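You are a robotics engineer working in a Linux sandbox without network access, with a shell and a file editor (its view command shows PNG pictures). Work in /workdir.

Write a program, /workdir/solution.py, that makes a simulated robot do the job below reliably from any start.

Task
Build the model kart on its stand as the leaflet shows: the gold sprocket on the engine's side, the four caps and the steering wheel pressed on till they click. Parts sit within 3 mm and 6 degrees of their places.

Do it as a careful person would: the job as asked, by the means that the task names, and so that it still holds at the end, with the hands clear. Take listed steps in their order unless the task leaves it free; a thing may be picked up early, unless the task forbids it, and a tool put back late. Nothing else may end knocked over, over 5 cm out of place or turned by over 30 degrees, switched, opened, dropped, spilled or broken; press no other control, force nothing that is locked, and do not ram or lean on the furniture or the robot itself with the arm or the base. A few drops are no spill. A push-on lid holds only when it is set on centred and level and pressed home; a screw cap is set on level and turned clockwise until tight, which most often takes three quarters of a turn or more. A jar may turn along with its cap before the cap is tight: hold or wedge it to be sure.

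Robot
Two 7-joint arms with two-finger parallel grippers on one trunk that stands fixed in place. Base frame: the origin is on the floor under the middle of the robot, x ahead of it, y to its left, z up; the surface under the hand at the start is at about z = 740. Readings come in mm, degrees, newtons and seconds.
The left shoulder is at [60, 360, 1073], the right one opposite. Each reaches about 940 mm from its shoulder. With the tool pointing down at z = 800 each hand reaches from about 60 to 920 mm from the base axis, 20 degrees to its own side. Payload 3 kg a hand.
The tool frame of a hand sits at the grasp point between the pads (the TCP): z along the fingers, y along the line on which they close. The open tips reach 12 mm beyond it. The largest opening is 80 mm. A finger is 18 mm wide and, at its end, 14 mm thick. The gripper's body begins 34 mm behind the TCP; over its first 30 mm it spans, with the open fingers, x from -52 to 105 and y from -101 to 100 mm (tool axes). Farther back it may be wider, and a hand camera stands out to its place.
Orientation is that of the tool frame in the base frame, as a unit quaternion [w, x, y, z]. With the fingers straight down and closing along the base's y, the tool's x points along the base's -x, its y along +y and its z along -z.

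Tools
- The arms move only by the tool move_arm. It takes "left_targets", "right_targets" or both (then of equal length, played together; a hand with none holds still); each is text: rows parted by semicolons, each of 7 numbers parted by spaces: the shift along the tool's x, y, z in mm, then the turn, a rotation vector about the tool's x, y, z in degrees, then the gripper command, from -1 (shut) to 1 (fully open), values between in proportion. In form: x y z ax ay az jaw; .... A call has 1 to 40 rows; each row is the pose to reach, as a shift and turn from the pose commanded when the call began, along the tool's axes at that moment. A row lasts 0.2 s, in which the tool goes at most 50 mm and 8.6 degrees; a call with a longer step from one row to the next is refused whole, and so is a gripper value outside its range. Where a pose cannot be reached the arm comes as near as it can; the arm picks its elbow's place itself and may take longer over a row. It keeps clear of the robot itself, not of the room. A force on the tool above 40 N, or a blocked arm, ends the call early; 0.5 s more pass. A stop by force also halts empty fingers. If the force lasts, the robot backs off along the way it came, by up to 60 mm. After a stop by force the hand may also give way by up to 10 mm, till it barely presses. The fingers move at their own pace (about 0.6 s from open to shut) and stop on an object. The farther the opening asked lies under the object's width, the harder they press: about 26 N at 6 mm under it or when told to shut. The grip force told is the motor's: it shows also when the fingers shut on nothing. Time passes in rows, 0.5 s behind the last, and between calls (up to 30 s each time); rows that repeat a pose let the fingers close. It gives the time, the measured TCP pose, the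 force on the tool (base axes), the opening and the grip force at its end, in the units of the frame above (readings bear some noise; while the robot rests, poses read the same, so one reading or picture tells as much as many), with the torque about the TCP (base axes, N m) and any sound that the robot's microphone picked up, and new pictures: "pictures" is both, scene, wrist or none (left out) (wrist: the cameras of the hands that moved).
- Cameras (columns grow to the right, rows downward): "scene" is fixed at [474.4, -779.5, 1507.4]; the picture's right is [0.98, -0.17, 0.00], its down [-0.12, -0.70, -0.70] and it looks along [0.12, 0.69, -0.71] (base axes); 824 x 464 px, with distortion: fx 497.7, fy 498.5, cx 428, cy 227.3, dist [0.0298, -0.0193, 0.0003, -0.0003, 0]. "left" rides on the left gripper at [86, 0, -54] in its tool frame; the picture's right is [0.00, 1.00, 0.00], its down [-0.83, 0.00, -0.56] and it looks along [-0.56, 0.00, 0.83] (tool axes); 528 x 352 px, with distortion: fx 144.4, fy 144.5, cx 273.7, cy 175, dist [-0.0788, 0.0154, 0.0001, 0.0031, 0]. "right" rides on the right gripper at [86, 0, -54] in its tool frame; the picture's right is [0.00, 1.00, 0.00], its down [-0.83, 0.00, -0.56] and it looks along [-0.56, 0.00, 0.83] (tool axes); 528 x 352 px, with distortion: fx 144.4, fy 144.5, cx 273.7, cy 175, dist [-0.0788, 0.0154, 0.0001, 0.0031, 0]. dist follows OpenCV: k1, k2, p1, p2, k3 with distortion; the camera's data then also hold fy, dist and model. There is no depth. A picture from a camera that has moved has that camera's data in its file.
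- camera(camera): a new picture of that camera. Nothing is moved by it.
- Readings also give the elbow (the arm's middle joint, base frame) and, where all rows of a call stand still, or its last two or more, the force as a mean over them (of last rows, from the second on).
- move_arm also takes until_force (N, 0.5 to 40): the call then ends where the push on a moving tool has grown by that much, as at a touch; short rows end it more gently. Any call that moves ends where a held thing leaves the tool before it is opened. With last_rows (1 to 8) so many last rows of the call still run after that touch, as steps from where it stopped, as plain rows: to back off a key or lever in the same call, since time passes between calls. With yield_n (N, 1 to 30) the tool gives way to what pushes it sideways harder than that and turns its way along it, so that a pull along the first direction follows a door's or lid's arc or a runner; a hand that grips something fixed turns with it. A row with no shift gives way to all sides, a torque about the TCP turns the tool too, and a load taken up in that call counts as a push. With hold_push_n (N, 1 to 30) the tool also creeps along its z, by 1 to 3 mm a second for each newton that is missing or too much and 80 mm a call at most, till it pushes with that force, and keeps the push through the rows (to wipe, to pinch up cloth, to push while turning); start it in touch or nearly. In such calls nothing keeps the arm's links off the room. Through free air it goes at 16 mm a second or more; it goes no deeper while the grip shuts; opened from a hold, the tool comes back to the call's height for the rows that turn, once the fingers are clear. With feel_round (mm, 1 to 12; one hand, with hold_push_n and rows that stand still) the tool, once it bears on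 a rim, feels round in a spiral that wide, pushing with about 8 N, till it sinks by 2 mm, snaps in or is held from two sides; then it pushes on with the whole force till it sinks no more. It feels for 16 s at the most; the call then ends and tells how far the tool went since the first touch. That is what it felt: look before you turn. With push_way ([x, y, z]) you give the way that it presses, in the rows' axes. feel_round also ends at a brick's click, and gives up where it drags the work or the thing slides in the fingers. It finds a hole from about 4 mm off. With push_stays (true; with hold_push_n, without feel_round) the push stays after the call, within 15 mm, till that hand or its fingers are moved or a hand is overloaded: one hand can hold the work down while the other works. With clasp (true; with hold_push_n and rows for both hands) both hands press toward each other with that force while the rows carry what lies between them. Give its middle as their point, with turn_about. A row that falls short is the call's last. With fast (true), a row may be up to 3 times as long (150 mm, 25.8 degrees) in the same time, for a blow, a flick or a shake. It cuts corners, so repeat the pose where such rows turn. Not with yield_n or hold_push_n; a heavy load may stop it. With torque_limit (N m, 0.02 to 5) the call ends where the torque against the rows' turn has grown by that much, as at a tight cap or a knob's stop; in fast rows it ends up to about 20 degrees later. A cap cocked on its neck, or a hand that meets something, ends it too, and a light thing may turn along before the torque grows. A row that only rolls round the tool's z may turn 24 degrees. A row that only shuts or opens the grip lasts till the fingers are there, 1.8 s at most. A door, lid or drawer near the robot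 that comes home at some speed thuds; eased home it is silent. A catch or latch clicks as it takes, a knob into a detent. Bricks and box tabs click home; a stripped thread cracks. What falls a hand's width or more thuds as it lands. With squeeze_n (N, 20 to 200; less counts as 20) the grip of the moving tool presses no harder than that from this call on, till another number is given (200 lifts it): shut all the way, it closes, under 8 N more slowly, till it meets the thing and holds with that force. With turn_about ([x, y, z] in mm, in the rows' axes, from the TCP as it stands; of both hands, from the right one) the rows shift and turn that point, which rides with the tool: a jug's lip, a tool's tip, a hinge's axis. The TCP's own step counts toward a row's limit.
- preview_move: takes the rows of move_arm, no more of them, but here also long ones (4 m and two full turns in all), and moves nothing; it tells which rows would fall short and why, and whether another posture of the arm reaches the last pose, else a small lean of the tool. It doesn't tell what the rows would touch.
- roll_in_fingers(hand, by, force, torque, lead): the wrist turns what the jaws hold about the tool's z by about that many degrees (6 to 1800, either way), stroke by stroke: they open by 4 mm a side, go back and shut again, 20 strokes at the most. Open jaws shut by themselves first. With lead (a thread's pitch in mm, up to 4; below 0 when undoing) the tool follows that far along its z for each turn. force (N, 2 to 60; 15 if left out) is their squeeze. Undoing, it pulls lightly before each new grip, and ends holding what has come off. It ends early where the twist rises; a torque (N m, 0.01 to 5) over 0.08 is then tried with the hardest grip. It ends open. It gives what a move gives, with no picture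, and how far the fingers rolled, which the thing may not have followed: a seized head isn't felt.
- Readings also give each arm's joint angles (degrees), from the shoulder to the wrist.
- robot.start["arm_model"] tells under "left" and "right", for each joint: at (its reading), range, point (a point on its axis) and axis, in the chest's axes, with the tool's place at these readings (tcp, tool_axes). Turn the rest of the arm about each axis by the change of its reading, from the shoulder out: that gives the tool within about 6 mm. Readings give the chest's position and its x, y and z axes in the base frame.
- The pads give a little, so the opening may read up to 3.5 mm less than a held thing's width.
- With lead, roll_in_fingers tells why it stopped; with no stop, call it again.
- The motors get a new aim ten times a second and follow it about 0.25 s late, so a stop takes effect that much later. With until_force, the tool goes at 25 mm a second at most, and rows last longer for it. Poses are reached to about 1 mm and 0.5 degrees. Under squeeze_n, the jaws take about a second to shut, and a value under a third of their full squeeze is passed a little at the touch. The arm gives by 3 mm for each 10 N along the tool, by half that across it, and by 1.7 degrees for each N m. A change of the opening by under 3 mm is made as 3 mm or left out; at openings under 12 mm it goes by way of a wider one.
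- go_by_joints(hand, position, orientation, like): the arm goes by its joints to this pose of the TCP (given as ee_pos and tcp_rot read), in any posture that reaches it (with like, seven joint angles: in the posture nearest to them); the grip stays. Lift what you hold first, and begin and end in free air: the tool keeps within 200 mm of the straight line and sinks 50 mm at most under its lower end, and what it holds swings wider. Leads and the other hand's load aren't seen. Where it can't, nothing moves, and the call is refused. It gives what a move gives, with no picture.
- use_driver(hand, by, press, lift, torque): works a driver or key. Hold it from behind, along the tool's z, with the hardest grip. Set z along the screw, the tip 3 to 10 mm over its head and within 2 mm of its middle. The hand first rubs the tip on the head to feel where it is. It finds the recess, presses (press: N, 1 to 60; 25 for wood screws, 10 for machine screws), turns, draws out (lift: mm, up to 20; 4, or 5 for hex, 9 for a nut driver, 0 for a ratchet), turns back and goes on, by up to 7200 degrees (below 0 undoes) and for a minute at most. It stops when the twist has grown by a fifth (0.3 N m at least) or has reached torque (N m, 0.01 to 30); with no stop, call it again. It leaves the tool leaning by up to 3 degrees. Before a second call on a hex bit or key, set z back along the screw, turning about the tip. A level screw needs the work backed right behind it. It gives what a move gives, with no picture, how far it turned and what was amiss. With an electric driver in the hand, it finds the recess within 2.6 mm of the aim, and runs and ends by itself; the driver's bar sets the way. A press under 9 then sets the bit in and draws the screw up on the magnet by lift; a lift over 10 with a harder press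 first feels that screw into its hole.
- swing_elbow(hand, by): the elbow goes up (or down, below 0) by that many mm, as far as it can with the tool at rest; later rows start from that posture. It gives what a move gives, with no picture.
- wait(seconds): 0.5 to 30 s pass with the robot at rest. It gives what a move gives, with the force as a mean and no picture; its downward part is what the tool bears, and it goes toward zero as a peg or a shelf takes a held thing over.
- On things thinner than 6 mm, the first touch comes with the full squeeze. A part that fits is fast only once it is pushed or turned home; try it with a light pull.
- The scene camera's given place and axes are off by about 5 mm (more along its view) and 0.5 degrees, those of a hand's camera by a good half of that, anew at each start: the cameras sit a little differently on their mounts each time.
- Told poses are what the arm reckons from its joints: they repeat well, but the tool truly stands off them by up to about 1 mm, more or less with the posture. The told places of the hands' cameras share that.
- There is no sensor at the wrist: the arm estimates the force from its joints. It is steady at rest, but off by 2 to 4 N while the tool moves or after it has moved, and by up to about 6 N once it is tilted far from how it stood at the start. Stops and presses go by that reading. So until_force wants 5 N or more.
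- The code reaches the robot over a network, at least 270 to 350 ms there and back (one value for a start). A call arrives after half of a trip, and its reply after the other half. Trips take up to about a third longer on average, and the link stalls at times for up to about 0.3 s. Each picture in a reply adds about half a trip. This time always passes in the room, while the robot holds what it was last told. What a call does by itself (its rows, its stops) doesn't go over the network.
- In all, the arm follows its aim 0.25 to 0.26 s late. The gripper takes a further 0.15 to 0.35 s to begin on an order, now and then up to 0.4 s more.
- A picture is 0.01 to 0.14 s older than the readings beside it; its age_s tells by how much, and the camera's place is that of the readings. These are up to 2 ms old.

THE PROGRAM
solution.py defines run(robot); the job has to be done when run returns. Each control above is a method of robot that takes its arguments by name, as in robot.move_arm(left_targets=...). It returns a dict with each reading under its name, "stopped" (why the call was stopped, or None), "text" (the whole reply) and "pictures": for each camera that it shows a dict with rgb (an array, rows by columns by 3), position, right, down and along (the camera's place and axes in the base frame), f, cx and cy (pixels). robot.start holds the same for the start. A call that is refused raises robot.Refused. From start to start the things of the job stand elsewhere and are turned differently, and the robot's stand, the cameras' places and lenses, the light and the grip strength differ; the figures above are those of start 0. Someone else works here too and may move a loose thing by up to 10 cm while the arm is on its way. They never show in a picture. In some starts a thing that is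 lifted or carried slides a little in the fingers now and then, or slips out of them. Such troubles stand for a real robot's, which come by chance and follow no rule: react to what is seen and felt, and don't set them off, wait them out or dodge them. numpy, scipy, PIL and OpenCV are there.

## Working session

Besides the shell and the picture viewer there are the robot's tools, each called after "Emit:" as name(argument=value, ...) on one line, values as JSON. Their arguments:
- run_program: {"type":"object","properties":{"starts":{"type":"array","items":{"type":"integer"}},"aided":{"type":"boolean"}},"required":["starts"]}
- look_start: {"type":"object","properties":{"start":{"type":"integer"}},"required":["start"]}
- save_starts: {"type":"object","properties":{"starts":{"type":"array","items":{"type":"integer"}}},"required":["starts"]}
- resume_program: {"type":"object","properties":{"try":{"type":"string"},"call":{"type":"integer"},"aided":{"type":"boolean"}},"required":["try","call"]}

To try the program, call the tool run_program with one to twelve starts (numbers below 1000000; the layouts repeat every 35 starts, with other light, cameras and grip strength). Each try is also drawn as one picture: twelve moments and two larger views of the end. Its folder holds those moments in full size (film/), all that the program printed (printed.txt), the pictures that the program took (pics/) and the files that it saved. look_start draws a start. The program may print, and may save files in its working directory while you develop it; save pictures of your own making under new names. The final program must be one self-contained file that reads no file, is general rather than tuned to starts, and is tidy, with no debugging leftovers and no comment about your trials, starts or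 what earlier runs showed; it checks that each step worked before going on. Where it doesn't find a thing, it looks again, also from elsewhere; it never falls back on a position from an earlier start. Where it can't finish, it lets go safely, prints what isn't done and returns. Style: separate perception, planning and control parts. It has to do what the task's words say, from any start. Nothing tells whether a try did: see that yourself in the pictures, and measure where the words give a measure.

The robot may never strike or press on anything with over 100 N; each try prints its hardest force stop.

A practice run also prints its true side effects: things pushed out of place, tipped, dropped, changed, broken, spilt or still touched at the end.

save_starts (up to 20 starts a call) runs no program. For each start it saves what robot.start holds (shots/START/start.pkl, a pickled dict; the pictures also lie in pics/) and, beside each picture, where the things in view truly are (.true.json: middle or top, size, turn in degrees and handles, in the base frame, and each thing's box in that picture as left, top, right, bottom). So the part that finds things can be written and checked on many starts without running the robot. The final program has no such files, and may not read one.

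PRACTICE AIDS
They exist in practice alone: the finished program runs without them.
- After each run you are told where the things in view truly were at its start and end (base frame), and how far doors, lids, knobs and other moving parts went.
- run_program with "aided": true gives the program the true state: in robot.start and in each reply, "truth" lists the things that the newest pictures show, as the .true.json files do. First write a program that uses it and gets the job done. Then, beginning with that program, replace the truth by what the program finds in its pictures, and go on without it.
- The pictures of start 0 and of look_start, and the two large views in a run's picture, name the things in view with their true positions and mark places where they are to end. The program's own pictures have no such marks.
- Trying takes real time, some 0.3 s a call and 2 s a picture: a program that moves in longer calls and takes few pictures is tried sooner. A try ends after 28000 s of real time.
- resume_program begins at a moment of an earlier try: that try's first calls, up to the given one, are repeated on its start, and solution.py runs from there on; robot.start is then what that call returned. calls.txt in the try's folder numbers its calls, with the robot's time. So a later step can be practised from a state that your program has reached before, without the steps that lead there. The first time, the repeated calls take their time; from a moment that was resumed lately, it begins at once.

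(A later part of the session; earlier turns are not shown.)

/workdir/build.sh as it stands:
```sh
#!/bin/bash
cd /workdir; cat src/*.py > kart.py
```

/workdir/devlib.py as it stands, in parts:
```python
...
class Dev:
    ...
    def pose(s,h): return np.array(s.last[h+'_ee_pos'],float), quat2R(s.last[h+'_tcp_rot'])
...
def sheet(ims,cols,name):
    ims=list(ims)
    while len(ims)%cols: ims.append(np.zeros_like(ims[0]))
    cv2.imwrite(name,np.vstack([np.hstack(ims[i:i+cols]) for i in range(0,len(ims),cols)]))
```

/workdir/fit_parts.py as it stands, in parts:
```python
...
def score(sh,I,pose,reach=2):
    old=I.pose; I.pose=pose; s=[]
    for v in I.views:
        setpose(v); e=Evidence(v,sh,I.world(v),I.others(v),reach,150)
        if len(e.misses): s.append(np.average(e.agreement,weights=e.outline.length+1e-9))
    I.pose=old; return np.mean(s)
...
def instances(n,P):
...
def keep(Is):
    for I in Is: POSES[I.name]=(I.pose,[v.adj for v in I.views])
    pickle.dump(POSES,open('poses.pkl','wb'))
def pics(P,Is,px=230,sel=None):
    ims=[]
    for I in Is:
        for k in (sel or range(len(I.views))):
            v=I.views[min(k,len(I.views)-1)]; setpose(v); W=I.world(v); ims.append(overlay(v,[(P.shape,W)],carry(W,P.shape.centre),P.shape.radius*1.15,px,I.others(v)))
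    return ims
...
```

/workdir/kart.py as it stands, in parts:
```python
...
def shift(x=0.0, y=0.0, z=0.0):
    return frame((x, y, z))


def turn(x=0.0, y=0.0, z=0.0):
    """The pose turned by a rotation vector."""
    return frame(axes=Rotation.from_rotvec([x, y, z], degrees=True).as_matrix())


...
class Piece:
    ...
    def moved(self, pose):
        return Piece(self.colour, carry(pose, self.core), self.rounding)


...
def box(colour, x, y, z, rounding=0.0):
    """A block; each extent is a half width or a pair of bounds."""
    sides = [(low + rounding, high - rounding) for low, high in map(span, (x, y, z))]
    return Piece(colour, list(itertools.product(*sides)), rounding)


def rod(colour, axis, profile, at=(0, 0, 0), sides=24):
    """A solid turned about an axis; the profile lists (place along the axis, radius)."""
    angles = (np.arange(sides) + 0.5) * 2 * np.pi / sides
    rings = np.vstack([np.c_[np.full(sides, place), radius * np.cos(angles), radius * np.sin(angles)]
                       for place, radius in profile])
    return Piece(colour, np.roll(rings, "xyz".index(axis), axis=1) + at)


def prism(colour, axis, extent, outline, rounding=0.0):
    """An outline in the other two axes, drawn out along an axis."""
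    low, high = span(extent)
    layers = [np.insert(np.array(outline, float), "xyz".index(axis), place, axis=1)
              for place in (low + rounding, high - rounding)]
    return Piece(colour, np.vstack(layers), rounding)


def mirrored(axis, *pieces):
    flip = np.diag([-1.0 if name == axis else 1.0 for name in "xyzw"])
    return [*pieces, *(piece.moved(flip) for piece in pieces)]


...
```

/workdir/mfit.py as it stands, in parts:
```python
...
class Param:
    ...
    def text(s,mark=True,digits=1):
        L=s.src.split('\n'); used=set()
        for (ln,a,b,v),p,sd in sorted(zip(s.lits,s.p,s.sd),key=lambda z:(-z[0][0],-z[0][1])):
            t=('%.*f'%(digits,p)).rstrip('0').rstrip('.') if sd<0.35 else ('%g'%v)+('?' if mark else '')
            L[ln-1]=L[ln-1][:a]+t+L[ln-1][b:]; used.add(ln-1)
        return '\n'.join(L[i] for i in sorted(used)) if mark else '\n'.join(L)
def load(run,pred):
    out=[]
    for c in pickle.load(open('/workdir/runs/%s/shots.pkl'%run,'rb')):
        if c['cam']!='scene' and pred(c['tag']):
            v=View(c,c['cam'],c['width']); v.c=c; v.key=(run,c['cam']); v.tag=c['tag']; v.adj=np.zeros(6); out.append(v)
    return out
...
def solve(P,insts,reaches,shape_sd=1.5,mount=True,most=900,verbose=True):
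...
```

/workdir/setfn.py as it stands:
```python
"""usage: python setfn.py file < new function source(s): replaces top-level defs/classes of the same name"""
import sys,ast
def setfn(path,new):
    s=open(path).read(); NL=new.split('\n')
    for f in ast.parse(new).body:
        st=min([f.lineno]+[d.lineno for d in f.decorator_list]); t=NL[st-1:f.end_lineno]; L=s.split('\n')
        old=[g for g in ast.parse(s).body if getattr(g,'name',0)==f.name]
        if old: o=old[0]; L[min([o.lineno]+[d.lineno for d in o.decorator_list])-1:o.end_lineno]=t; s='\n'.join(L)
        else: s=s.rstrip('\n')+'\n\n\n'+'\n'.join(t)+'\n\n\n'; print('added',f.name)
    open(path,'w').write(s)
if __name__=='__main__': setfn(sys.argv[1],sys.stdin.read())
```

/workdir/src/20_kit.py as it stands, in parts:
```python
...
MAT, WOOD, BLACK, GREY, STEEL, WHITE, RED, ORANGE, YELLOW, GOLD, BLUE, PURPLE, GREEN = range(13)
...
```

View /workdir/v/a.png

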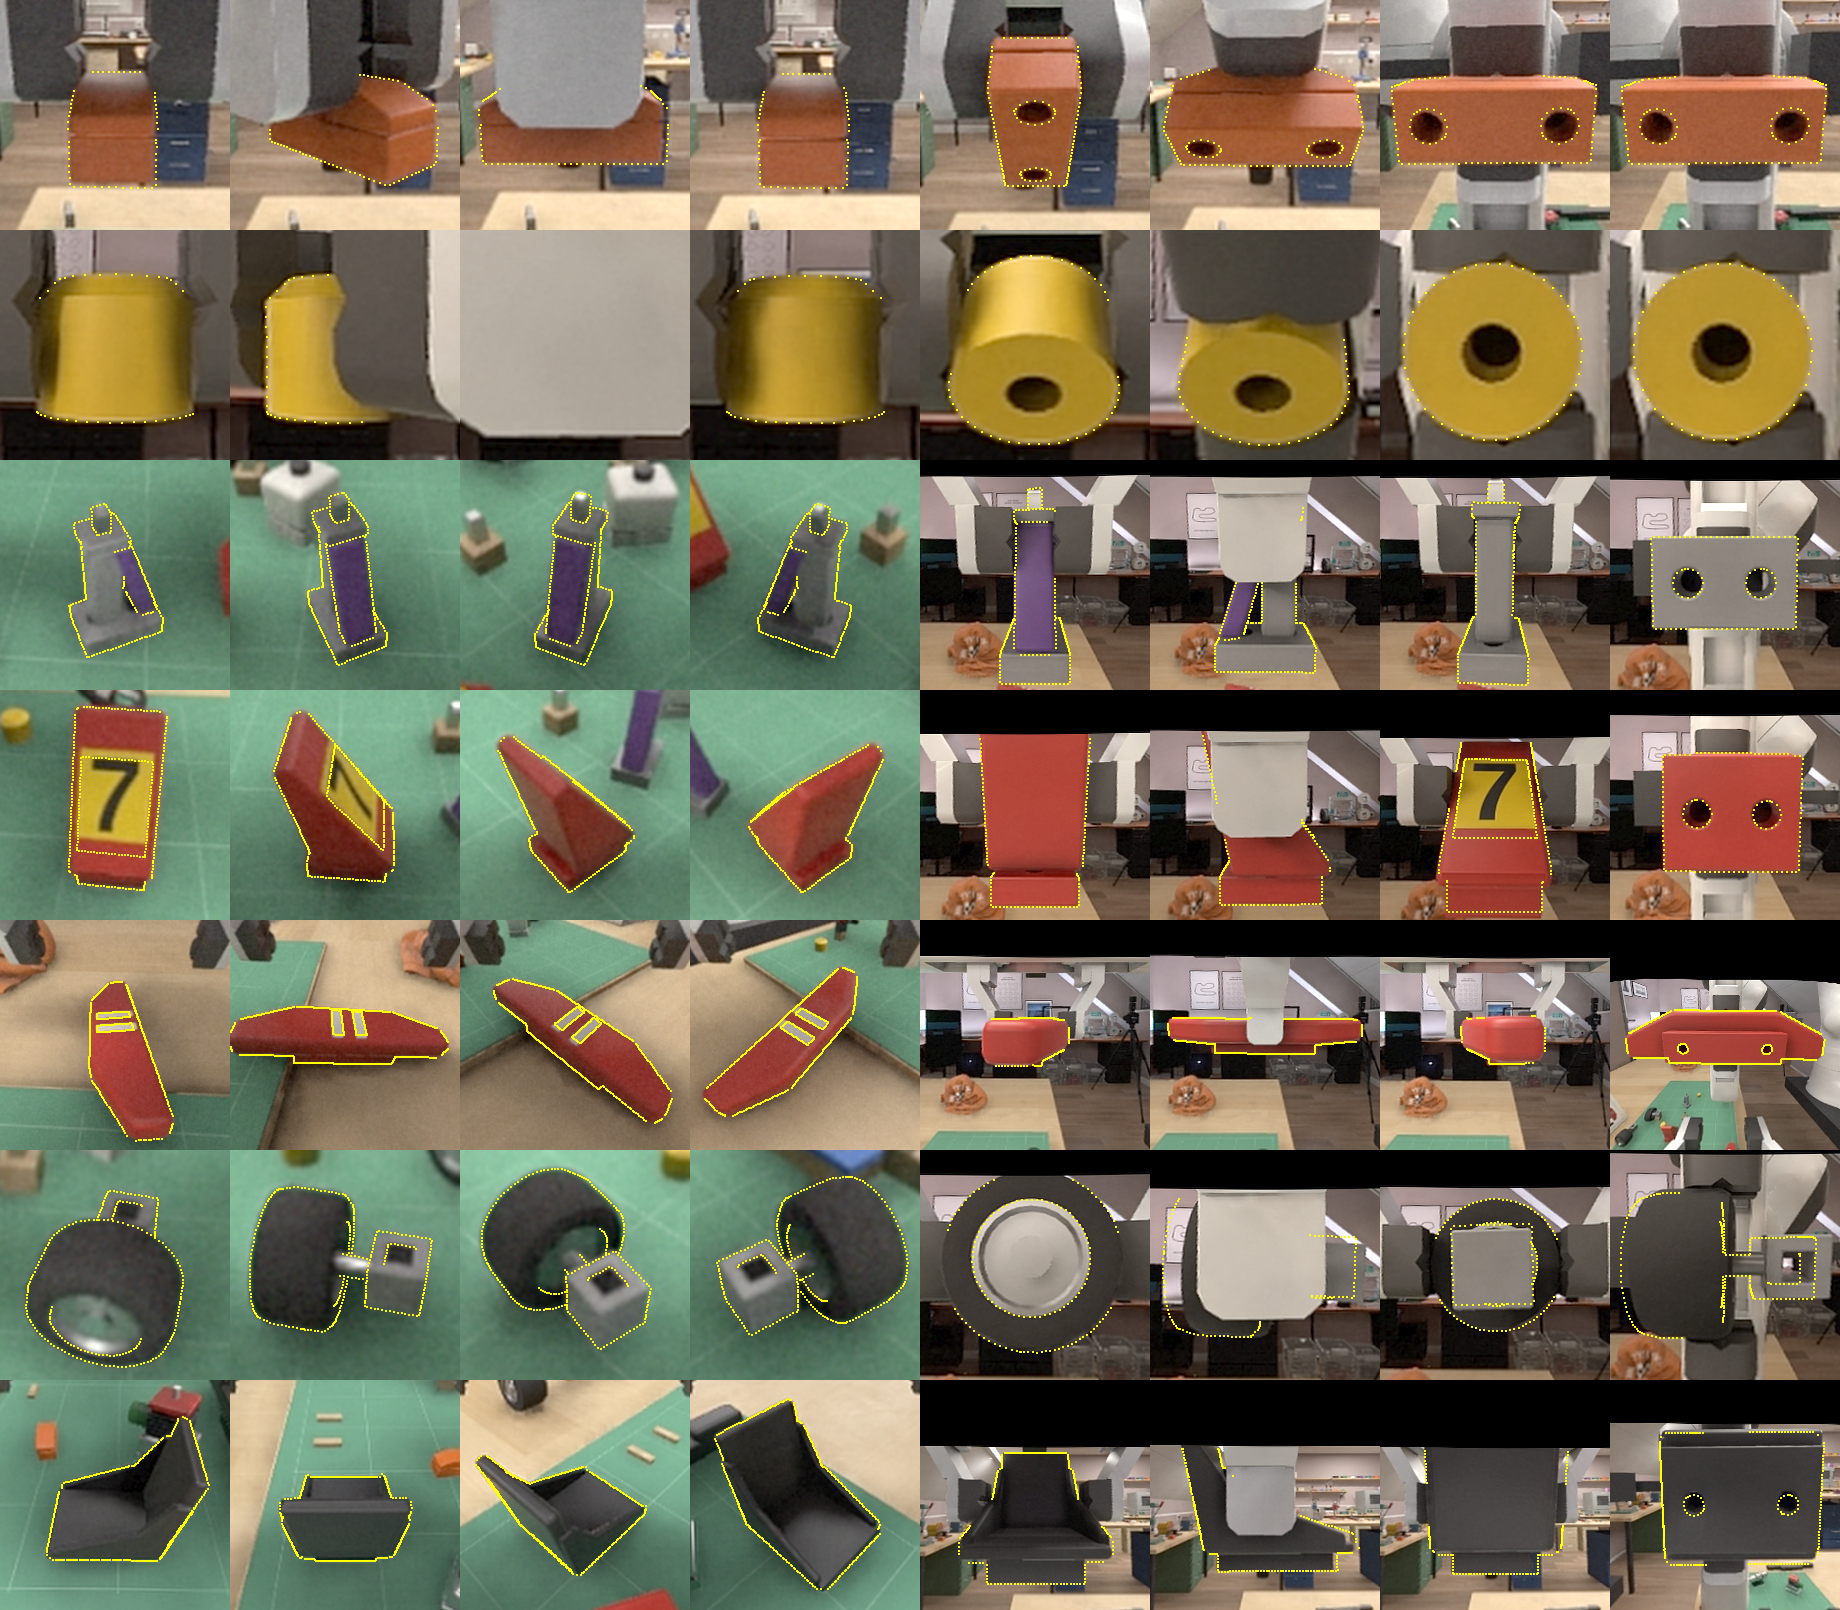

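```bash
cd /workdir && python setfn.py src/20_kit.py <<'E'
def axle_cap():
    return [box(ORANGE, 15, 6, (0, 6.5)),
            prism(ORANGE, "y", 6, [(-14, 7.3), (14, 7.3), (-14, 9.2), (14, 9.2), (-7, 12), (7, 12)], 1)]


def kingpin_cap():
    return [rod(YELLOW, "z", [(0, 7.6), (10.4, 7.6), (12.3, 5.5)])]


def steering_column():
    return [box(GREY, 13.9, 8.9, (0, 7.6)),
            box(GREY, (-9, 1), 5, (7.6, 43), 1.4),
            box(GREY, (-9.9, 1.9), 5.9, (42, 45.5)),
            box(STEEL, (-6, -2), 2, (45.5, 52.5)),
            prism(PURPLE, "y", 5.2, [(7.6, 8.6), (12.5, 8.6), (2, 41), (-1, 41)], 1.2)]


def number_panel():
    return [box(RED, 13.9, 11.9, (0, 7.6)),
            prism(RED, "y", 13.9, [(-8.8, 9.3), (14.3, 9.3), (14.5, 11.1), (-14.8, 52.2), (-17.1, 51.2)], 1.6),
            prism(YELLOW, "y", 11, [(10.3, 20.6), (9.8, 20.2), (-6, 42.5), (-5.5, 42.9)])]


def nose_cone():
    return [box(RED, 8.9, 32, (0, 7.6)),
            prism(RED, "z", (7.7, 22.8), [(-7.1, 62.6), (-7.1, -62.6), (4, 62.4), (4, -62.4), (18.6, 33), (18.6, -33)], 3.3),
            *mirrored("y", box(WHITE, (-4, 17.2), (3.9, 10.1), (22.8, 23.3)))]


def front_wheel():
    tyre = [(14.5, 15), (16.3, 17.5), (21, 18), (28, 18), (32.7, 17.3), (34, 15)]
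    return [box(GREY, 7, 7, (0, 14)),
            box(BLACK, 3.4, 3.4, (-0.1, 14.1)),
            rod(STEEL, "y", [(7, 2.6), (15, 2.6)], (0, 0, 7), sides=12),
            rod(BLACK, "y", tyre, (0, 0, 7), sides=32),
            rod(STEEL, "y", [(14.3, 11), (34.2, 11)], (0, 0, 7))]


def seat():
    return [box(BLACK, 21.8, 14.9, (0, 7.6)),
            box(BLACK, (-25.3, 27.3), 21, (7.6, 11.1), 1.6),
            prism(BLACK, "y", 20.4, [(-24, 8.6), (-22, 9), (-32.1, 56.3), (-35, 55.3)], 1),
            *mirrored("y", prism(BLACK, "y", (19, 22.2), [(-23.8, 9), (25, 9), (24.5, 13.3), (-12, 26.2), (-27.3, 25)], 1),
                      prism(BLACK, "y", (19, 22.2), [(-23.8, 9), (-12, 9), (-12.7, 25), (-27.3, 44.7), (-31.8, 45)], 1))]
E
./build.sh; time python fit_parts.py ps silencer bumper axle steer radiator
```

```text
silencer
  silencer_t 0 0.57
  silencer_h 180 0.46
agree 0.56 jit [0.4  0.58 0.62 0.05 0.06 0.07]
  pose [286.3 338.1 750. ] [  2.4   1.4 -84.1]
  pose [-0.1 -0.2 20.8] [-126.3  126.5    2.2]
    return [box(BLACK, 6.1, 19.2, (0, 7.1)),
            box(BLACK, 4.8, 14.9, (7?, 16.6)),
            rod(STEEL, "y", [(-36.3, 3.3), (-28.2, 8.7), (27.7, 8.7), (35.2, 4)], (0, 0, 23.5)),
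            *mirrored("y", rod(BLACK, "y", [(11, 9), (13.9, 8.6)], (0, 0, 23.7)))]
bumper
  bumper_t 0 0.47
  bumper_h 0 0.56
agree 0.67 jit [0.51 0.32 0.53 0.06 0.07 0.07]
  pose [494.3 365.  750. ] [ -0.1   0.  -90.1]
  pose [ 1.1 -0.4 16.8] [-126.6  127.     1.1]
    return [box(BLACK, 8, 36?, (0, 7?)),
            box(BLACK, 8.7, 91.2, (8.1, 20.7), 2.8),
            *mirrored("y", box(BLACK, 8.8, (56?, 91.4), (7.9, 27.5), 3.8))]
axle
  axle_t 0 0.53
  axle_h 0 0.57
agree 0.67 jit [0.16 0.26 0.67 0.05 0.06 0.05]
  pose [592.4 285.4 768.8] [  0.8   0.9 -90.1]
  pose [0.9 0.  4.7] [-124.5  124.2    6.4]
    return [rod(STEEL, "y", [(-66?, 2.8), (66?, 2.8)], sides=16),
            rod(STEEL, "y", [(-11?, 5.6), (10.7, 6.5)], sides=16),
            rod(GOLD, "y", [(-30.1, 11.7), (-26.3, 12)]),
            rod(BLACK, "y", [(26.2, 9.7), (29, 9.7)]),
            *mirrored("y", rod(STEEL, "y", [(34.5, 5.5), (38.6, 5.6)], sides=16),
                      rod(BLACK, "y", [(66.4, 17), (67.4, 19), (74?, 20.1), (89.7, 20.1), (93.4, 19), (94.3, 16?)], sides=32),
                      rod(STEEL, "y", [(66.6, 11), (94.9, 10.9)]))]
steer
  steer_t 300 0.34
  steer_h 270 0.31
agree 0.35 jit [0.53 0.26 0.51 0.03 0.05 0.03]
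  pose [ 522.1 -313.9  759.4] [ -3.3   1.2 -63.6]
  pose [-0.4  1.1 18.5] [  -0.2 -178.8    4.7]
    face = shift(-1.6, 0, 16.2) @ turn(y=-25.5)
    arc = rod(BLACK, "y", [(-3.5, 2.5), (3.6, 2.5)], (19.2, 0, 0), sides=10)
    spoke = box(STEEL, (4.3, 16.9), 3, (-0.7, 0.8))
    return [box(BLACK, 6.4, 5.7, (0, 11)),
            rod(RED, "z", [(-2.6, 5.2), (2.2, 4.7)], sides=16).moved(face),
            *(spoke.moved(face @ turn(z=angle)) for angle in (-80?, 80?, 180?))]
radiator
  radiator_t 0 0.76
  radiator_h 0 0.73
agree 0.75 jit [0.4  0.33 0.53 0.05 0.03 0.03]
  pose [468.3 412.2 740. ] [  0.2  -0.4 106.9]
  pose [ 0.9 -0.4 42.1] [-127.1  127.3    0.4]
    return [box(GREY, 7.7, 13, (0, 7.5)),
            box(GREY, 5.1, 13.1, (7.6?, 49.4), 1.6),
            rod(BLUE, "z", [(49.8, 3.4), (53.2, 3.3)], sides=16)]
real	1m43.259s
user	3m16.841s
sys	0m0.362s
```

View /workdir/v/a.png

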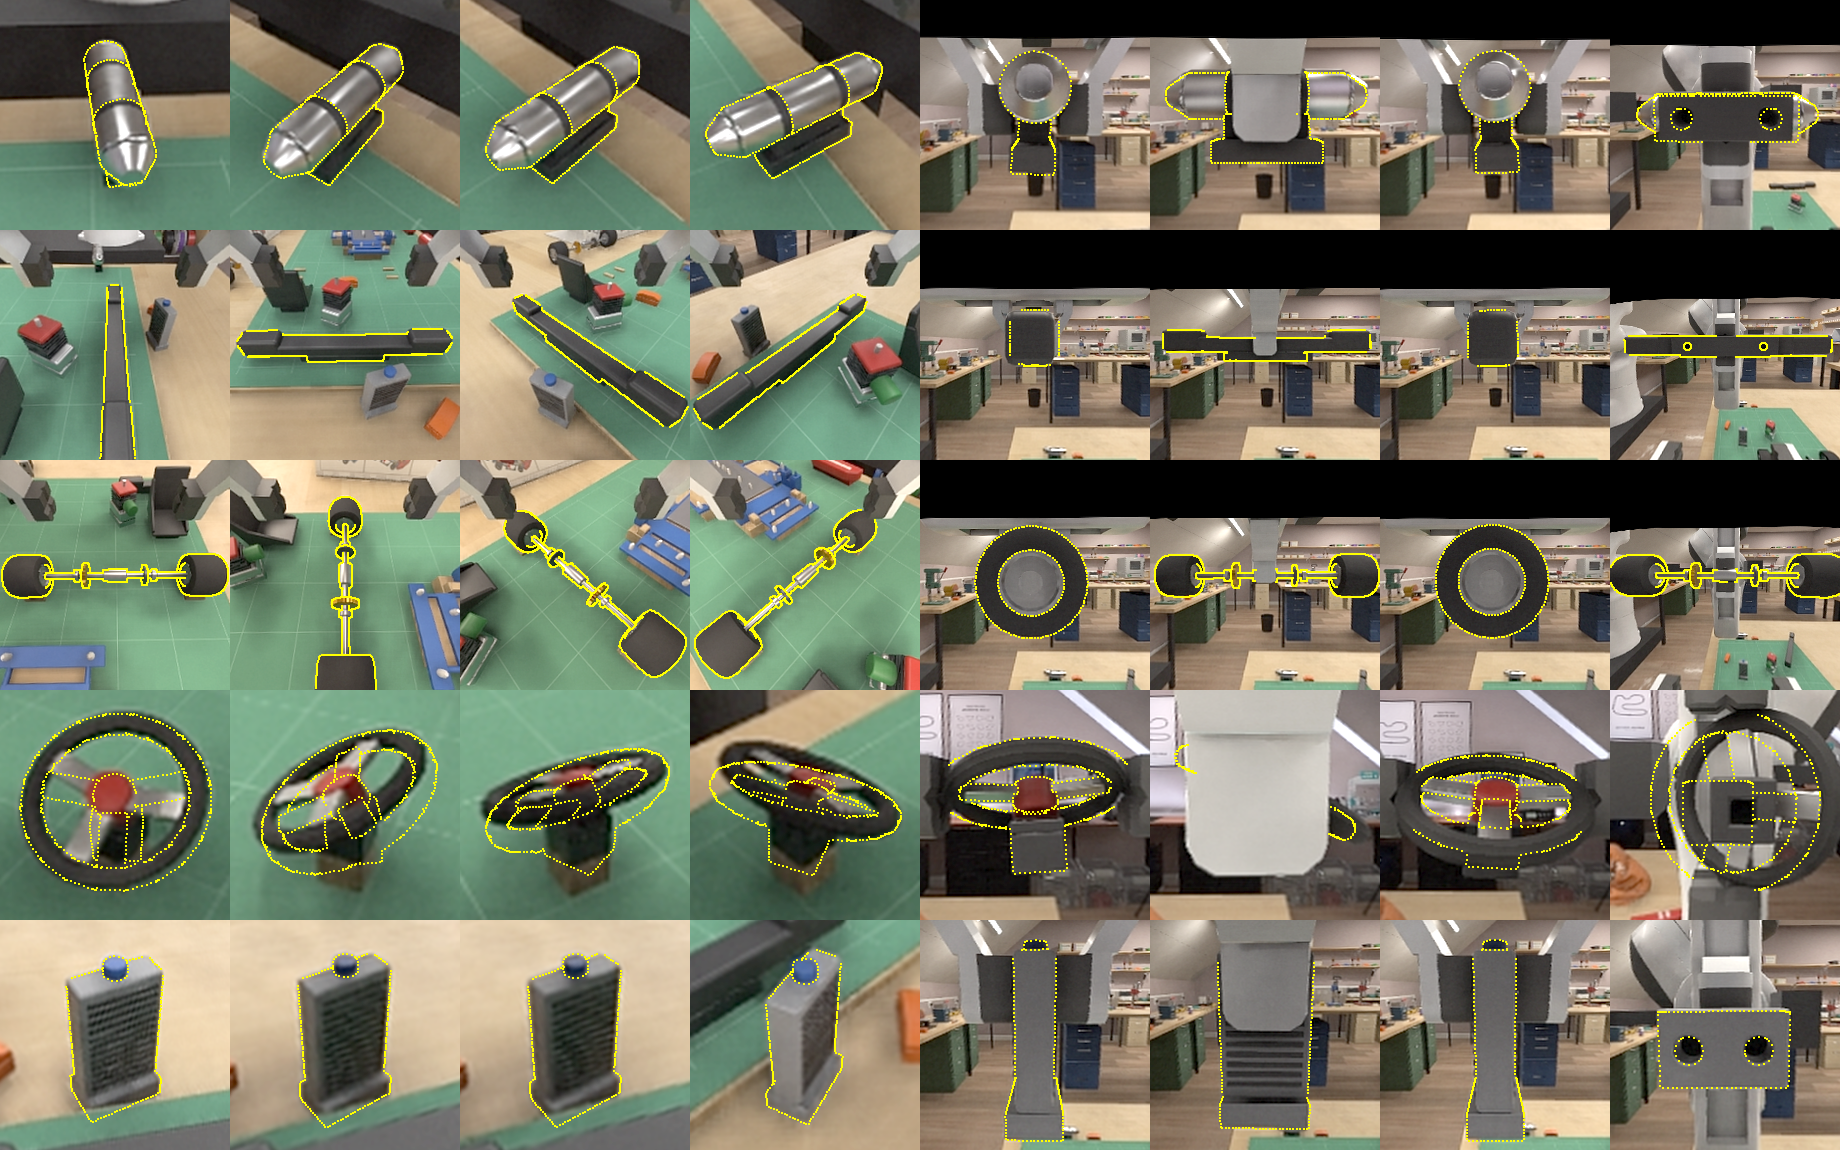

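```bash
cd /workdir && export OMP_NUM_THREADS=1 OPENBLAS_NUM_THREADS=1 && python setfn.py src/20_kit.py <<'E'
def silencer():
    return [box(BLACK, 6.1, 19.2, (0, 7.3)),
            box(BLACK, 4.8, 15, (7.3, 16.6)),
            rod(STEEL, "y", [(-35.8, 3.7), (-28, 8.7), (28, 8.7), (35.8, 3.7)], (0, 0, 23.7)),
            *mirrored("y", rod(BLACK, "y", [(11, 9), (13.9, 9)], (0, 0, 23.7)))]


def rear_bumper():
    return [box(BLACK, 8, 38, (0, 7.7)),
            box(BLACK, 8.8, 91.4, (7.8, 20.8), 2.8),
            *mirrored("y", box(BLACK, 8.8, (56, 91.5), (7.8, 27.6), 3.5))]


def rear_axle():
    tyre = [(66.3, 17), (67.5, 19), (71, 20), (89.3, 20), (93, 19), (94.2, 17)]
    return [rod(STEEL, "y", [(-66, 2.9), (66, 2.9)], sides=16),
            rod(STEEL, "y", [(-11, 6.2), (11, 6.2)], sides=16),
            rod(GOLD, "y", [(-30.1, 11.9), (-26.2, 11.9)]),
            rod(BLACK, "y", [(26.2, 9.7), (29, 9.7)]),
            *mirrored("y", rod(STEEL, "y", [(34.5, 5.6), (38.6, 5.6)], sides=16),
                      rod(BLACK, "y", tyre, sides=32),
                      rod(STEEL, "y", [(66.1, 11), (94.5, 11)]))]


def radiator():
    return [box(GREY, 7.8, 13, (0, 7.6)),
            box(GREY, 5, 13, (7.6, 49.5), 1.5),
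            rod(BLUE, "z", [(49.5, 3.3), (53.2, 3.3)], sides=16)]


def steering_wheel():
    face = shift(-4, 0, 17) @ turn(y=-25)
    arc = rod(BLACK, "y", [(-3.4, 2.5), (3.4, 2.5)], (19.2, 0, 0), sides=8)
    spoke = box(STEEL, (4.3, 17), 3, (-0.7, 0.7))
    return [box(BLACK, 6, 6, (0, 12)),
            rod(RED, "z", [(-2.6, 4.8), (2.2, 4.8)], sides=16).moved(face),
            *(arc.moved(face @ turn(z=angle)) for angle in range(0, 360, 18)),
            *(spoke.moved(face @ turn(z=angle)) for angle in (-80, 80, 180))]
E
./build.sh; cat > t.py <<'E'
from fit_parts import *
POSES.pop('steer_t'); 
P=Param(['steering_wheel'],'steering_wheel()+[box(13,2.3,2.3,(-0.05,0))]'); Is=instances('steer',P)
I=Is[0]; res=[]
for z in (760,763):
    I.pose=I.p0=shift(521,-315,z)@turn(z=-90)
    solve(P,[I],[5,4,3,3,2,2],shape_sd=1e-3,mount=False,most=200,verbose=False); res.append((score(P.shape,I,I.pose),I.pose))
I.pose=I.p0=max(res,key=lambda r:r[0])[1]
I=Is[1]; I.pose=I.p0=I.pose@shift(x=2)
for v in I.views: v.adj*=0
solve(P,Is,[5,4,3,3,2,2],shape_sd=1e-3,mount=False,most=300)
solve(P,Is,[4,3,3,2,2,2,1.5,1.5],shape_sd=2,mount=False,most=400); print(P.text()); keep(Is)
ims=pics(P,Is[:1],260,(0,1,2,3,4,5))+pics(P,Is[1:],260,(0,1,3,4,5,6))
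P=Param(['rear_bumper'],'rear_bumper()'); Is=instances('bumper',P); solve(P,Is,[4,3,3,2,2,2,1.5,1.5],shape_sd=2,mount=False,most=900); print(P.text(),P.p)
sheet(ims,6,'v/a.png')
E
python t.py
```

```text
agree 0.47 jit [0.25 0.22 0.32 0.03 0.03 0.02]
  pose [ 522.2 -314.9  760.6] [ -2.7  -2.2 -90.3]
  pose [-2.3  1.2 18.7] [  -0.3 -178.9    5.1]
agree 0.53 jit [0.8  0.41 0.68 0.03 0.03 0.01]
  pose [ 522.1 -313.9  760.9] [ -2.5  -3.3 -91. ]
  pose [-1.   1.3 19. ] [ -1.7 179.1  -6.3]
    face = shift(-2.8, 0, 16.9) @ turn(y=-24.4)
    arc = rod(BLACK, "y", [(-4.6, 2.6), (4.6, 2.7)], (18.7, 0, 0), sides=8)
    spoke = box(STEEL, (4.8, 16.4), 2.7, (-1, 1.3))
    return [box(BLACK, 5.6, 6, (0, 11.7)),
            rod(RED, "z", [(-2.6?, 5.4), (2, 5.3)], sides=16).moved(face),
            *(spoke.moved(face @ turn(z=angle)) for angle in (-80?, 80?, 180?))]
agree 0.73 jit [0.37 0.22 0.55 0.04 0.05 0.03]
  pose [494.3 364.9 750. ] [ -0.3  -0.2 -90.1]
  pose [ 0.7 -0.2 17. ] [-126.7  127.3    0.8]
    return [box(BLACK, 7.9, 41.6, (0, 7.7?)),
            box(BLACK, 8.9, 91.2, (8.3, 20.8), 3.2),
            *mirrored("y", box(BLACK, 8.7, (56?, 91.3), (8.2, 27.5), 3.5))] [ 7.89242356 41.56243622  7.55538653  8.92837007 91.17036599  8.2924876
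 20.81986253  3.17659122  8.74511622 56.14051246 91.31113281  8.21344203
 27.51676674  3.51954988]
```

View /workdir/v/a.png

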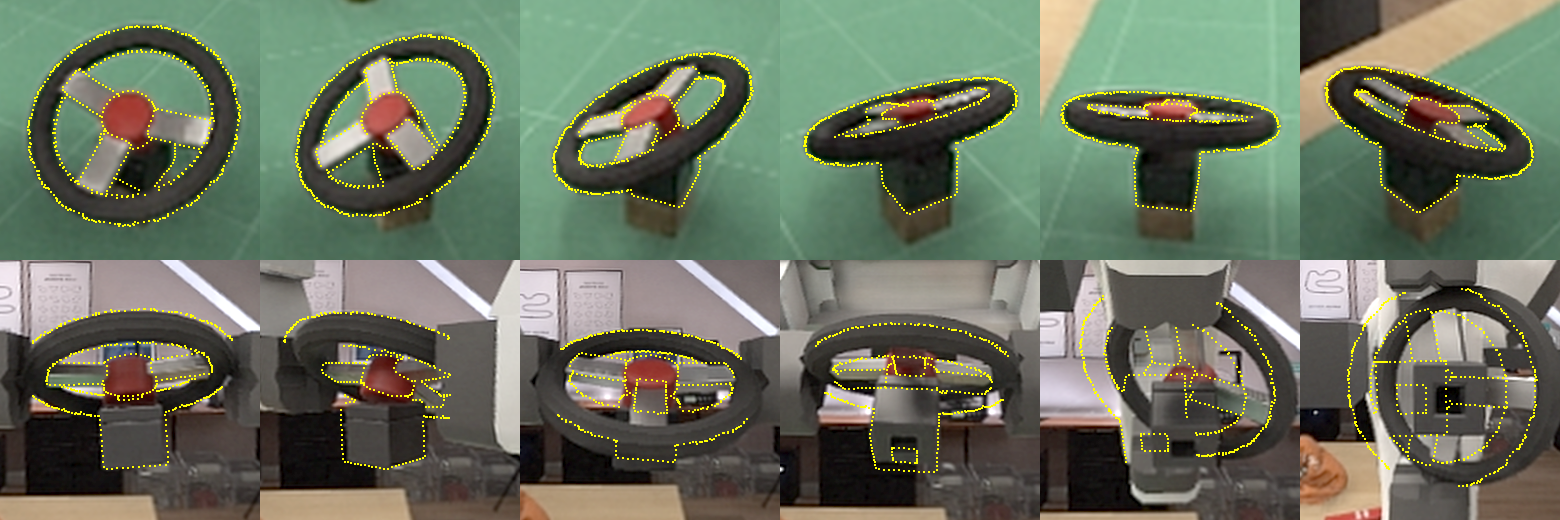

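```bash
cd /workdir && export OMP_NUM_THREADS=1 OPENBLAS_NUM_THREADS=1 && sed -i 's/box(BLACK, 8, 38, (0, 7.7))/box(BLACK, 7.9, 41.7, (0, 7.7))/; s/shift(-4, 0, 17) @ turn(y=-25)/shift(-3, 0, 17) @ turn(y=-25)/; s/(19.2, 0, 0), sides=8/(18.9, 0, 0), sides=8/; s/(-2.6, 4.8), (2.2, 4.8)/(-6, 5.2), (2.1, 5.2)/' src/20_kit.py && ./build.sh; cat > t.py <<'E'
from fit_parts import *
P=Param(['steering_wheel'],'steering_wheel()+[box(13,2.3,2.3,(-0.05,0))]'); Is=instances('steer',P)
I=Is[1]; res=[]
for x in (-6,-3,0,3,6):
  for a in (-10,0,10):
    for v in I.views: v.adj=np.zeros(6)
    I.pose=I.p0=shift(x,0,19)@turn(y=180)@shift(z=17)@turn(y=a)@shift(z=-17); I.jit=(.3,.1)
    solve(P,[I],[5,4,3,2],shape_sd=1e-3,mount=False,most=120,verbose=False); res.append((score(P.shape,I,I.pose),I.pose))
I.pose=I.p0=max(res,key=lambda r:r[0])[1]; I.jit=(1,.2)
for v in I.views: v.adj=np.zeros(6)
for v in Is[0].views: v.adj=np.zeros(6)
solve(P,Is,[4,3,3,2,2],shape_sd=1e-3,mount=False,most=300)
solve(P,Is,[3,3,2,2,2,1.5,1.5,1.5,1.5],shape_sd=2,mount=False,most=400); print(P.text(),np.round(P.p,1)); keep(Is)
ims=pics(P,Is[1:],260,(0,1,3,4,5,6))
sheet(ims,6,'v/a.png')
E
python t.py
```

```text
agree 0.56 jit [0.13 0.23 0.2  0.02 0.02 0.02]
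  pose [ 522.  -313.9  760.8] [ -2.2  -2.3 -90.4]
  pose [ 2.3  0.9 19.3] [-1.000e-01  1.783e+02 -4.500e+00]
agree 0.71 jit [0.14 0.26 0.47 0.04 0.05 0.02]
  pose [ 522.1 -312.7  760.3] [ -0.3  -0.5 -90.2]
  pose [ 3.1  0.9 19.9] [ 1.000e-01  1.795e+02 -5.000e+00]
    face = shift(-2.5, 0, 17.2) @ turn(y=-27.6)
    arc = rod(BLACK, "y", [(-4.4, 2.7), (4.1, 2.7)], (18.7, 0, 0), sides=8)
    spoke = box(STEEL, (4.8, 16.6), 2.9, (-1.4, 1.2))
    return [box(BLACK, 5.8, 5.9, (0, 11.5)),
            rod(RED, "z", [(-6?, 5.5), (2.1, 5.1)], sides=16).moved(face),
            *(spoke.moved(face @ turn(z=angle)) for angle in (-80?, 80?, 180?))] [ -2.5  17.2 -27.6  -4.4   2.7   4.1   2.7  18.7   4.8  16.6   2.9  -1.4
   1.2   5.8   5.9  11.5  -5.7   5.5   2.1   5.1 -80.7  80.3 180.2]
```

View /workdir/v/a.png

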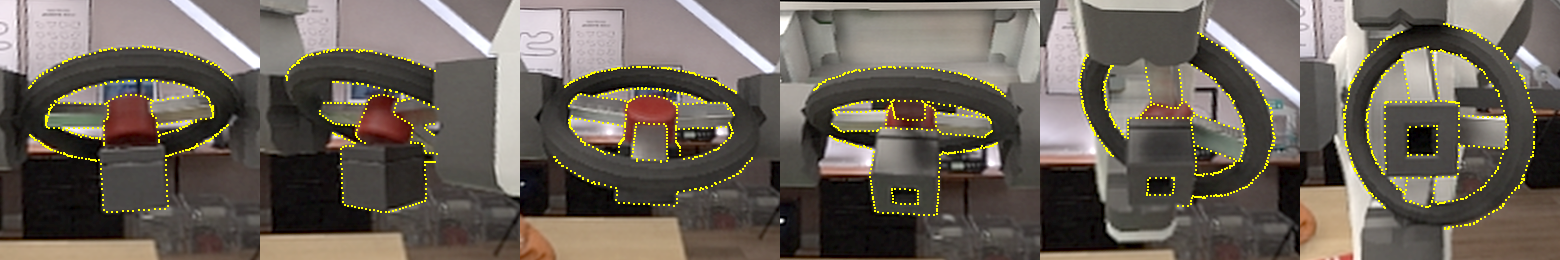

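```bash
cd /workdir && python setfn.py src/20_kit.py <<'E'
def steering_wheel():
    face = shift(-2.5, 0, 17.2) @ turn(y=-27.8)
    arc = rod(BLACK, "y", [(-3.4, 2.7), (3.4, 2.7)], (18.8, 0, 0), sides=8)
    spoke = box(STEEL, (4.8, 16.6), 2.9, 1.1)
    return [box(BLACK, 5.9, 5.9, (0, 11.5)),
            rod(RED, "z", [(-5.7, 5.3), (2.1, 5.3)], sides=16).moved(face),
            *(arc.moved(face @ turn(z=angle)) for angle in range(0, 360, 18)),
            *(spoke.moved(face @ turn(z=angle)) for angle in (-80, 80, 180))]
E
./build.sh
python - <<'E'
import pickle,json
d=pickle.load(open('/workdir/shots/3/start.pkl','rb'))
print([k for k in d]); print(json.dumps(d['arm_model']['left'])[:1500]); print(d['chest position'],d['chest axes'])
print([ (j['at'],j['range']) for j in d['arm_model']['right']['joints']])
import numpy as np
for s in range(0,35,5):
    d=pickle.load(open(f'/workdir/shots/{s}/start.pkl','rb')); print(d['left_ee_pos'],d['right_ee_pos'],d['chest position'],d['pictures']['scene']['position'])
E
```

```text
['stopped', 'text', 'time', 'left_ee_pos', 'left_tcp_rot', 'left_wrist_force', 'left_wrist_torque', 'left_grip_width', 'left_grasp_force', 'left_joint angles', 'left_elbow', 'right_ee_pos', 'right_tcp_rot', 'right_wrist_force', 'right_wrist_torque', 'right_grip_width', 'right_grasp_force', 'right_joint angles', 'right_elbow', 'chest position', 'chest axes', 'pictures', 'arm_model']
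{"at": [3.48, -25.96, 3.67, 143.5, 1.81, 62.45, 5.92], "range": [[-164.0, 164.0], [-99.0, 99.0], [-164.0, 164.0], [6.0, 174.0], [-164.0, 164.0], [-33.0, 179.0], [-209.0, 119.0]], "point": [[60.0, 360.0, 0.0], [60.0, 360.0, 0.0], [-78.1, 368.4, 284.1], [-4.5, 358.6, 320.2], [371.8, 316.9, 215.5], [371.8, 316.9, 215.5], [459.2, 307.8, 108.5]], "axis": [[0.0, 0.0, -1.0], [0.0607, 0.9982, 0.0], [0.4369, -0.0266, -0.8991], [0.118, 0.9926, 0.028], [-0.8817, 0.0917, 0.4629], [0.1035, 0.9946, 0.0], [0.0004, 0.0, 1.0]], "slides": [false, false, false, false, false, false, false], "tcp": [459.2, 307.8, 8.5], "tool_axes": [[-1.0, 0.0004, 0.0004], [0.0004, 1.0, 0.0], [-0.0004, 0.0, -1.0]]}
[-0.1, -0.1, 1073.0] [[1.0, -0.0004, 0.0], [0.0004, 1.0, 0.0], [0.0, 0.0, 1.0]]Traceback (most recent call last):
  File "<stdin>", line 4, in <module>
KeyError: 'joints'
```

```bash
cd /workdir && python - <<'E'
import pickle,json
import numpy as np
d=pickle.load(open('/workdir/shots/3/start.pkl','rb'))
print(json.dumps(d['arm_model']['right'])[:900])
for s in range(0,35,4):
    d=pickle.load(open(f'/workdir/shots/{s}/start.pkl','rb')); print(d['left_ee_pos'],d['right_ee_pos'],d['chest position'],d['pictures']['scene']['position'],d['left_tcp_rot'])
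E
grep -n "go_by_joints\|preview" -A3 runs/008_start23/printed.txt | head -20; tail -c 1500 runs/008_start23/printed.txt
```

```text
{"at": [12.17, 5.78, 5.45, 113.17, -0.61, 61.17, 17.86], "range": [[-164.0, 164.0], [-99.0, 99.0], [-164.0, 164.0], [6.0, 174.0], [-164.0, 164.0], [-33.0, 179.0], [-209.0, 119.0]], "point": [[60.0, -360.0, 0.0], [60.0, -360.0, 0.0], [91.1, -353.3, 314.4], [169.3, -328.4, 306.1], [527.4, -213.7, 192.6], [527.4, -213.7, 192.6], [611.0, -186.7, 85.5]], "axis": [[0.0, 0.0, 1.0], [-0.2109, 0.9775, 0.0], [0.0984, 0.0212, 0.9949], [-0.3023, 0.9532, 0.0096], [0.8329, 0.2691, -0.4836], [-0.3072, 0.9516, 0.0003], [-0.0015, -0.0002, -1.0]], "slides": [false, false, false, false, false, false, false], "tcp": [610.8, -186.7, -14.5], "tool_axes": [[-1.0, -0.0006, 0.0015], [-0.0006, 1.0, -0.0002], [-0.0015, -0.0002, -1.0]]}
[556.0, 351.6, 1010.1] [640.1, -155.8, 1098.5] [0.2, -0.0, 1073.1] [ 474.4 -779.5 1507.4] [0.0, 0.001, 1.0, 0.0]
[524.3, 237.5, 1011.9] [478.3, -278.3, 1039.7] [-0.1, -0.1, 1072.9] [  431.8 -1218.1  1576.9] [0.0, 0.0, 1.0, 0.0]
[565.4, 176.9, 1026.6] [560.9, -295.7, 1092.5] [-0.0, 0.1, 1073.1] [ 454.6 -945.  1404. ] [0.0, 0.001, 1.0, 0.0]
[555.2, 201.7, 1067.6] [504.8, -230.3, 1092.6] [0.3, -0.0, 1073.0] [ 148.9 -847.2 1377.8] [0.001, -0.001, 1.0, -0.001]
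[467.1, 262.1, 1067.4] [554.7, -144.5, 1032.0] [0.0, 0.1, 1073.0] [ 180.2 -636.6 1461.1] [0.0, 0.001, 1.0, 0.0]
[645.4, 194.5, 1049.6] [348.8, -664.5, 1012.4] [-0.0, -0.0, 1073.1] [  409.9 -1018.1  1483.9] [0.0, 0.0, 1.0, 0.0]
[605.2, 303.6, 1047.0] [597.2, -214.8, 1092.1] [-0.0, -0.0, 1073.1] [ 174.5 -842.8 1119.7] [0.0, 0.0, 1.0, 0.0]
[500.0, 406.6, 1049.5] [675.3, -179.5, 1021.1] [-0.2, 0.1, 1072.9] [ 137.  -646.7 1437.6] [0.0, 0.0, 1.0, 0.0]
[641.4, 244.4, 1068.2] [463.3, -231.6, 1040.9] [-0.0, 0.1, 1073.1] [ 489.2  -80.8 1865.5] [0.0, 0.0, 1.0, 0.0]
: -90.0, 'tilt': 0, 'foot_top_z': [750.0, 808.0]}, {'name': 'kart engine', 'centre': [606.0, 385.0, 772.0], 'size': [44.0, 24.0, 45.0], 'yaw': -66.0, 'tilt': 0, 'foot_top_z': [750.0, 795.0]}, {'name': 'kart radiator', 'centre': [425.0, 544.0, 753.0], 'size': [16.0, 26.0, 50.0], 'yaw': -166.0, 'tilt': 90, 'foot_top_z': [740.0, 766.0]}, {'name': 'kart silencer', 'centre': [431.0, 441.0, 766.0], 'size': [18.0, 72.0, 33.0], 'yaw': -150.0, 'tilt': 0, 'foot_top_z': [750.0, 783.0]}, {'name': 'steering column', 'centre': [597.0, -285.0, 776.0], 'size': [28.0, 18.0, 53.0], 'yaw': 52.0, 'tilt': 0, 'foot_top_z': [750.0, 803.0]}, {'name': 'kart fuel tank', 'centre': [539.0, -188.0, 766.0], 'size': [26.0, 24.0, 32.0], 'yaw': 73.0, 'tilt': 0, 'foot_top_z': [750.0, 782.0]}, {'name': 'number panel', 'centre': [493.0, -242.0, 777.0], 'size': [35.0, 28.0, 54.0], 'yaw': 177.0, 'tilt': 0, 'foot_top_z': [750.0, 804.0]}, {'name': 'nose cone', 'centre': [550.0, -368.0, 752.0], 'size': [33.0, 132.0, 23.0], 'yaw': -107.0, 'tilt': 33, 'foot_top_z': [733.0, 771.0]}, {'name': 'kart rear bumper', 'centre': [692.0, 446.0, 764.0], 'size': [18.0, 184.0, 28.0], 'yaw': 94.0, 'tilt': 0, 'foot_top_z': [750.0, 778.0]}, {'name': 'axle cap', 'centre': [363.0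, 263.0, 747.0], 'size': [30.0, 12.0, 13.0], 'yaw': 105.0, 'tilt': 0, 'foot_top_z': [740.0, 753.0]}, {'name': 'kingpin cap', 'centre': [686.0, -233.0, 756.0], 'size': [15.0, 15.0, 12.0], 'yaw': -128.0, 'tilt': 0, 'foot_top_z': [750.0, 762.0]}], 'pictures': {}}
```

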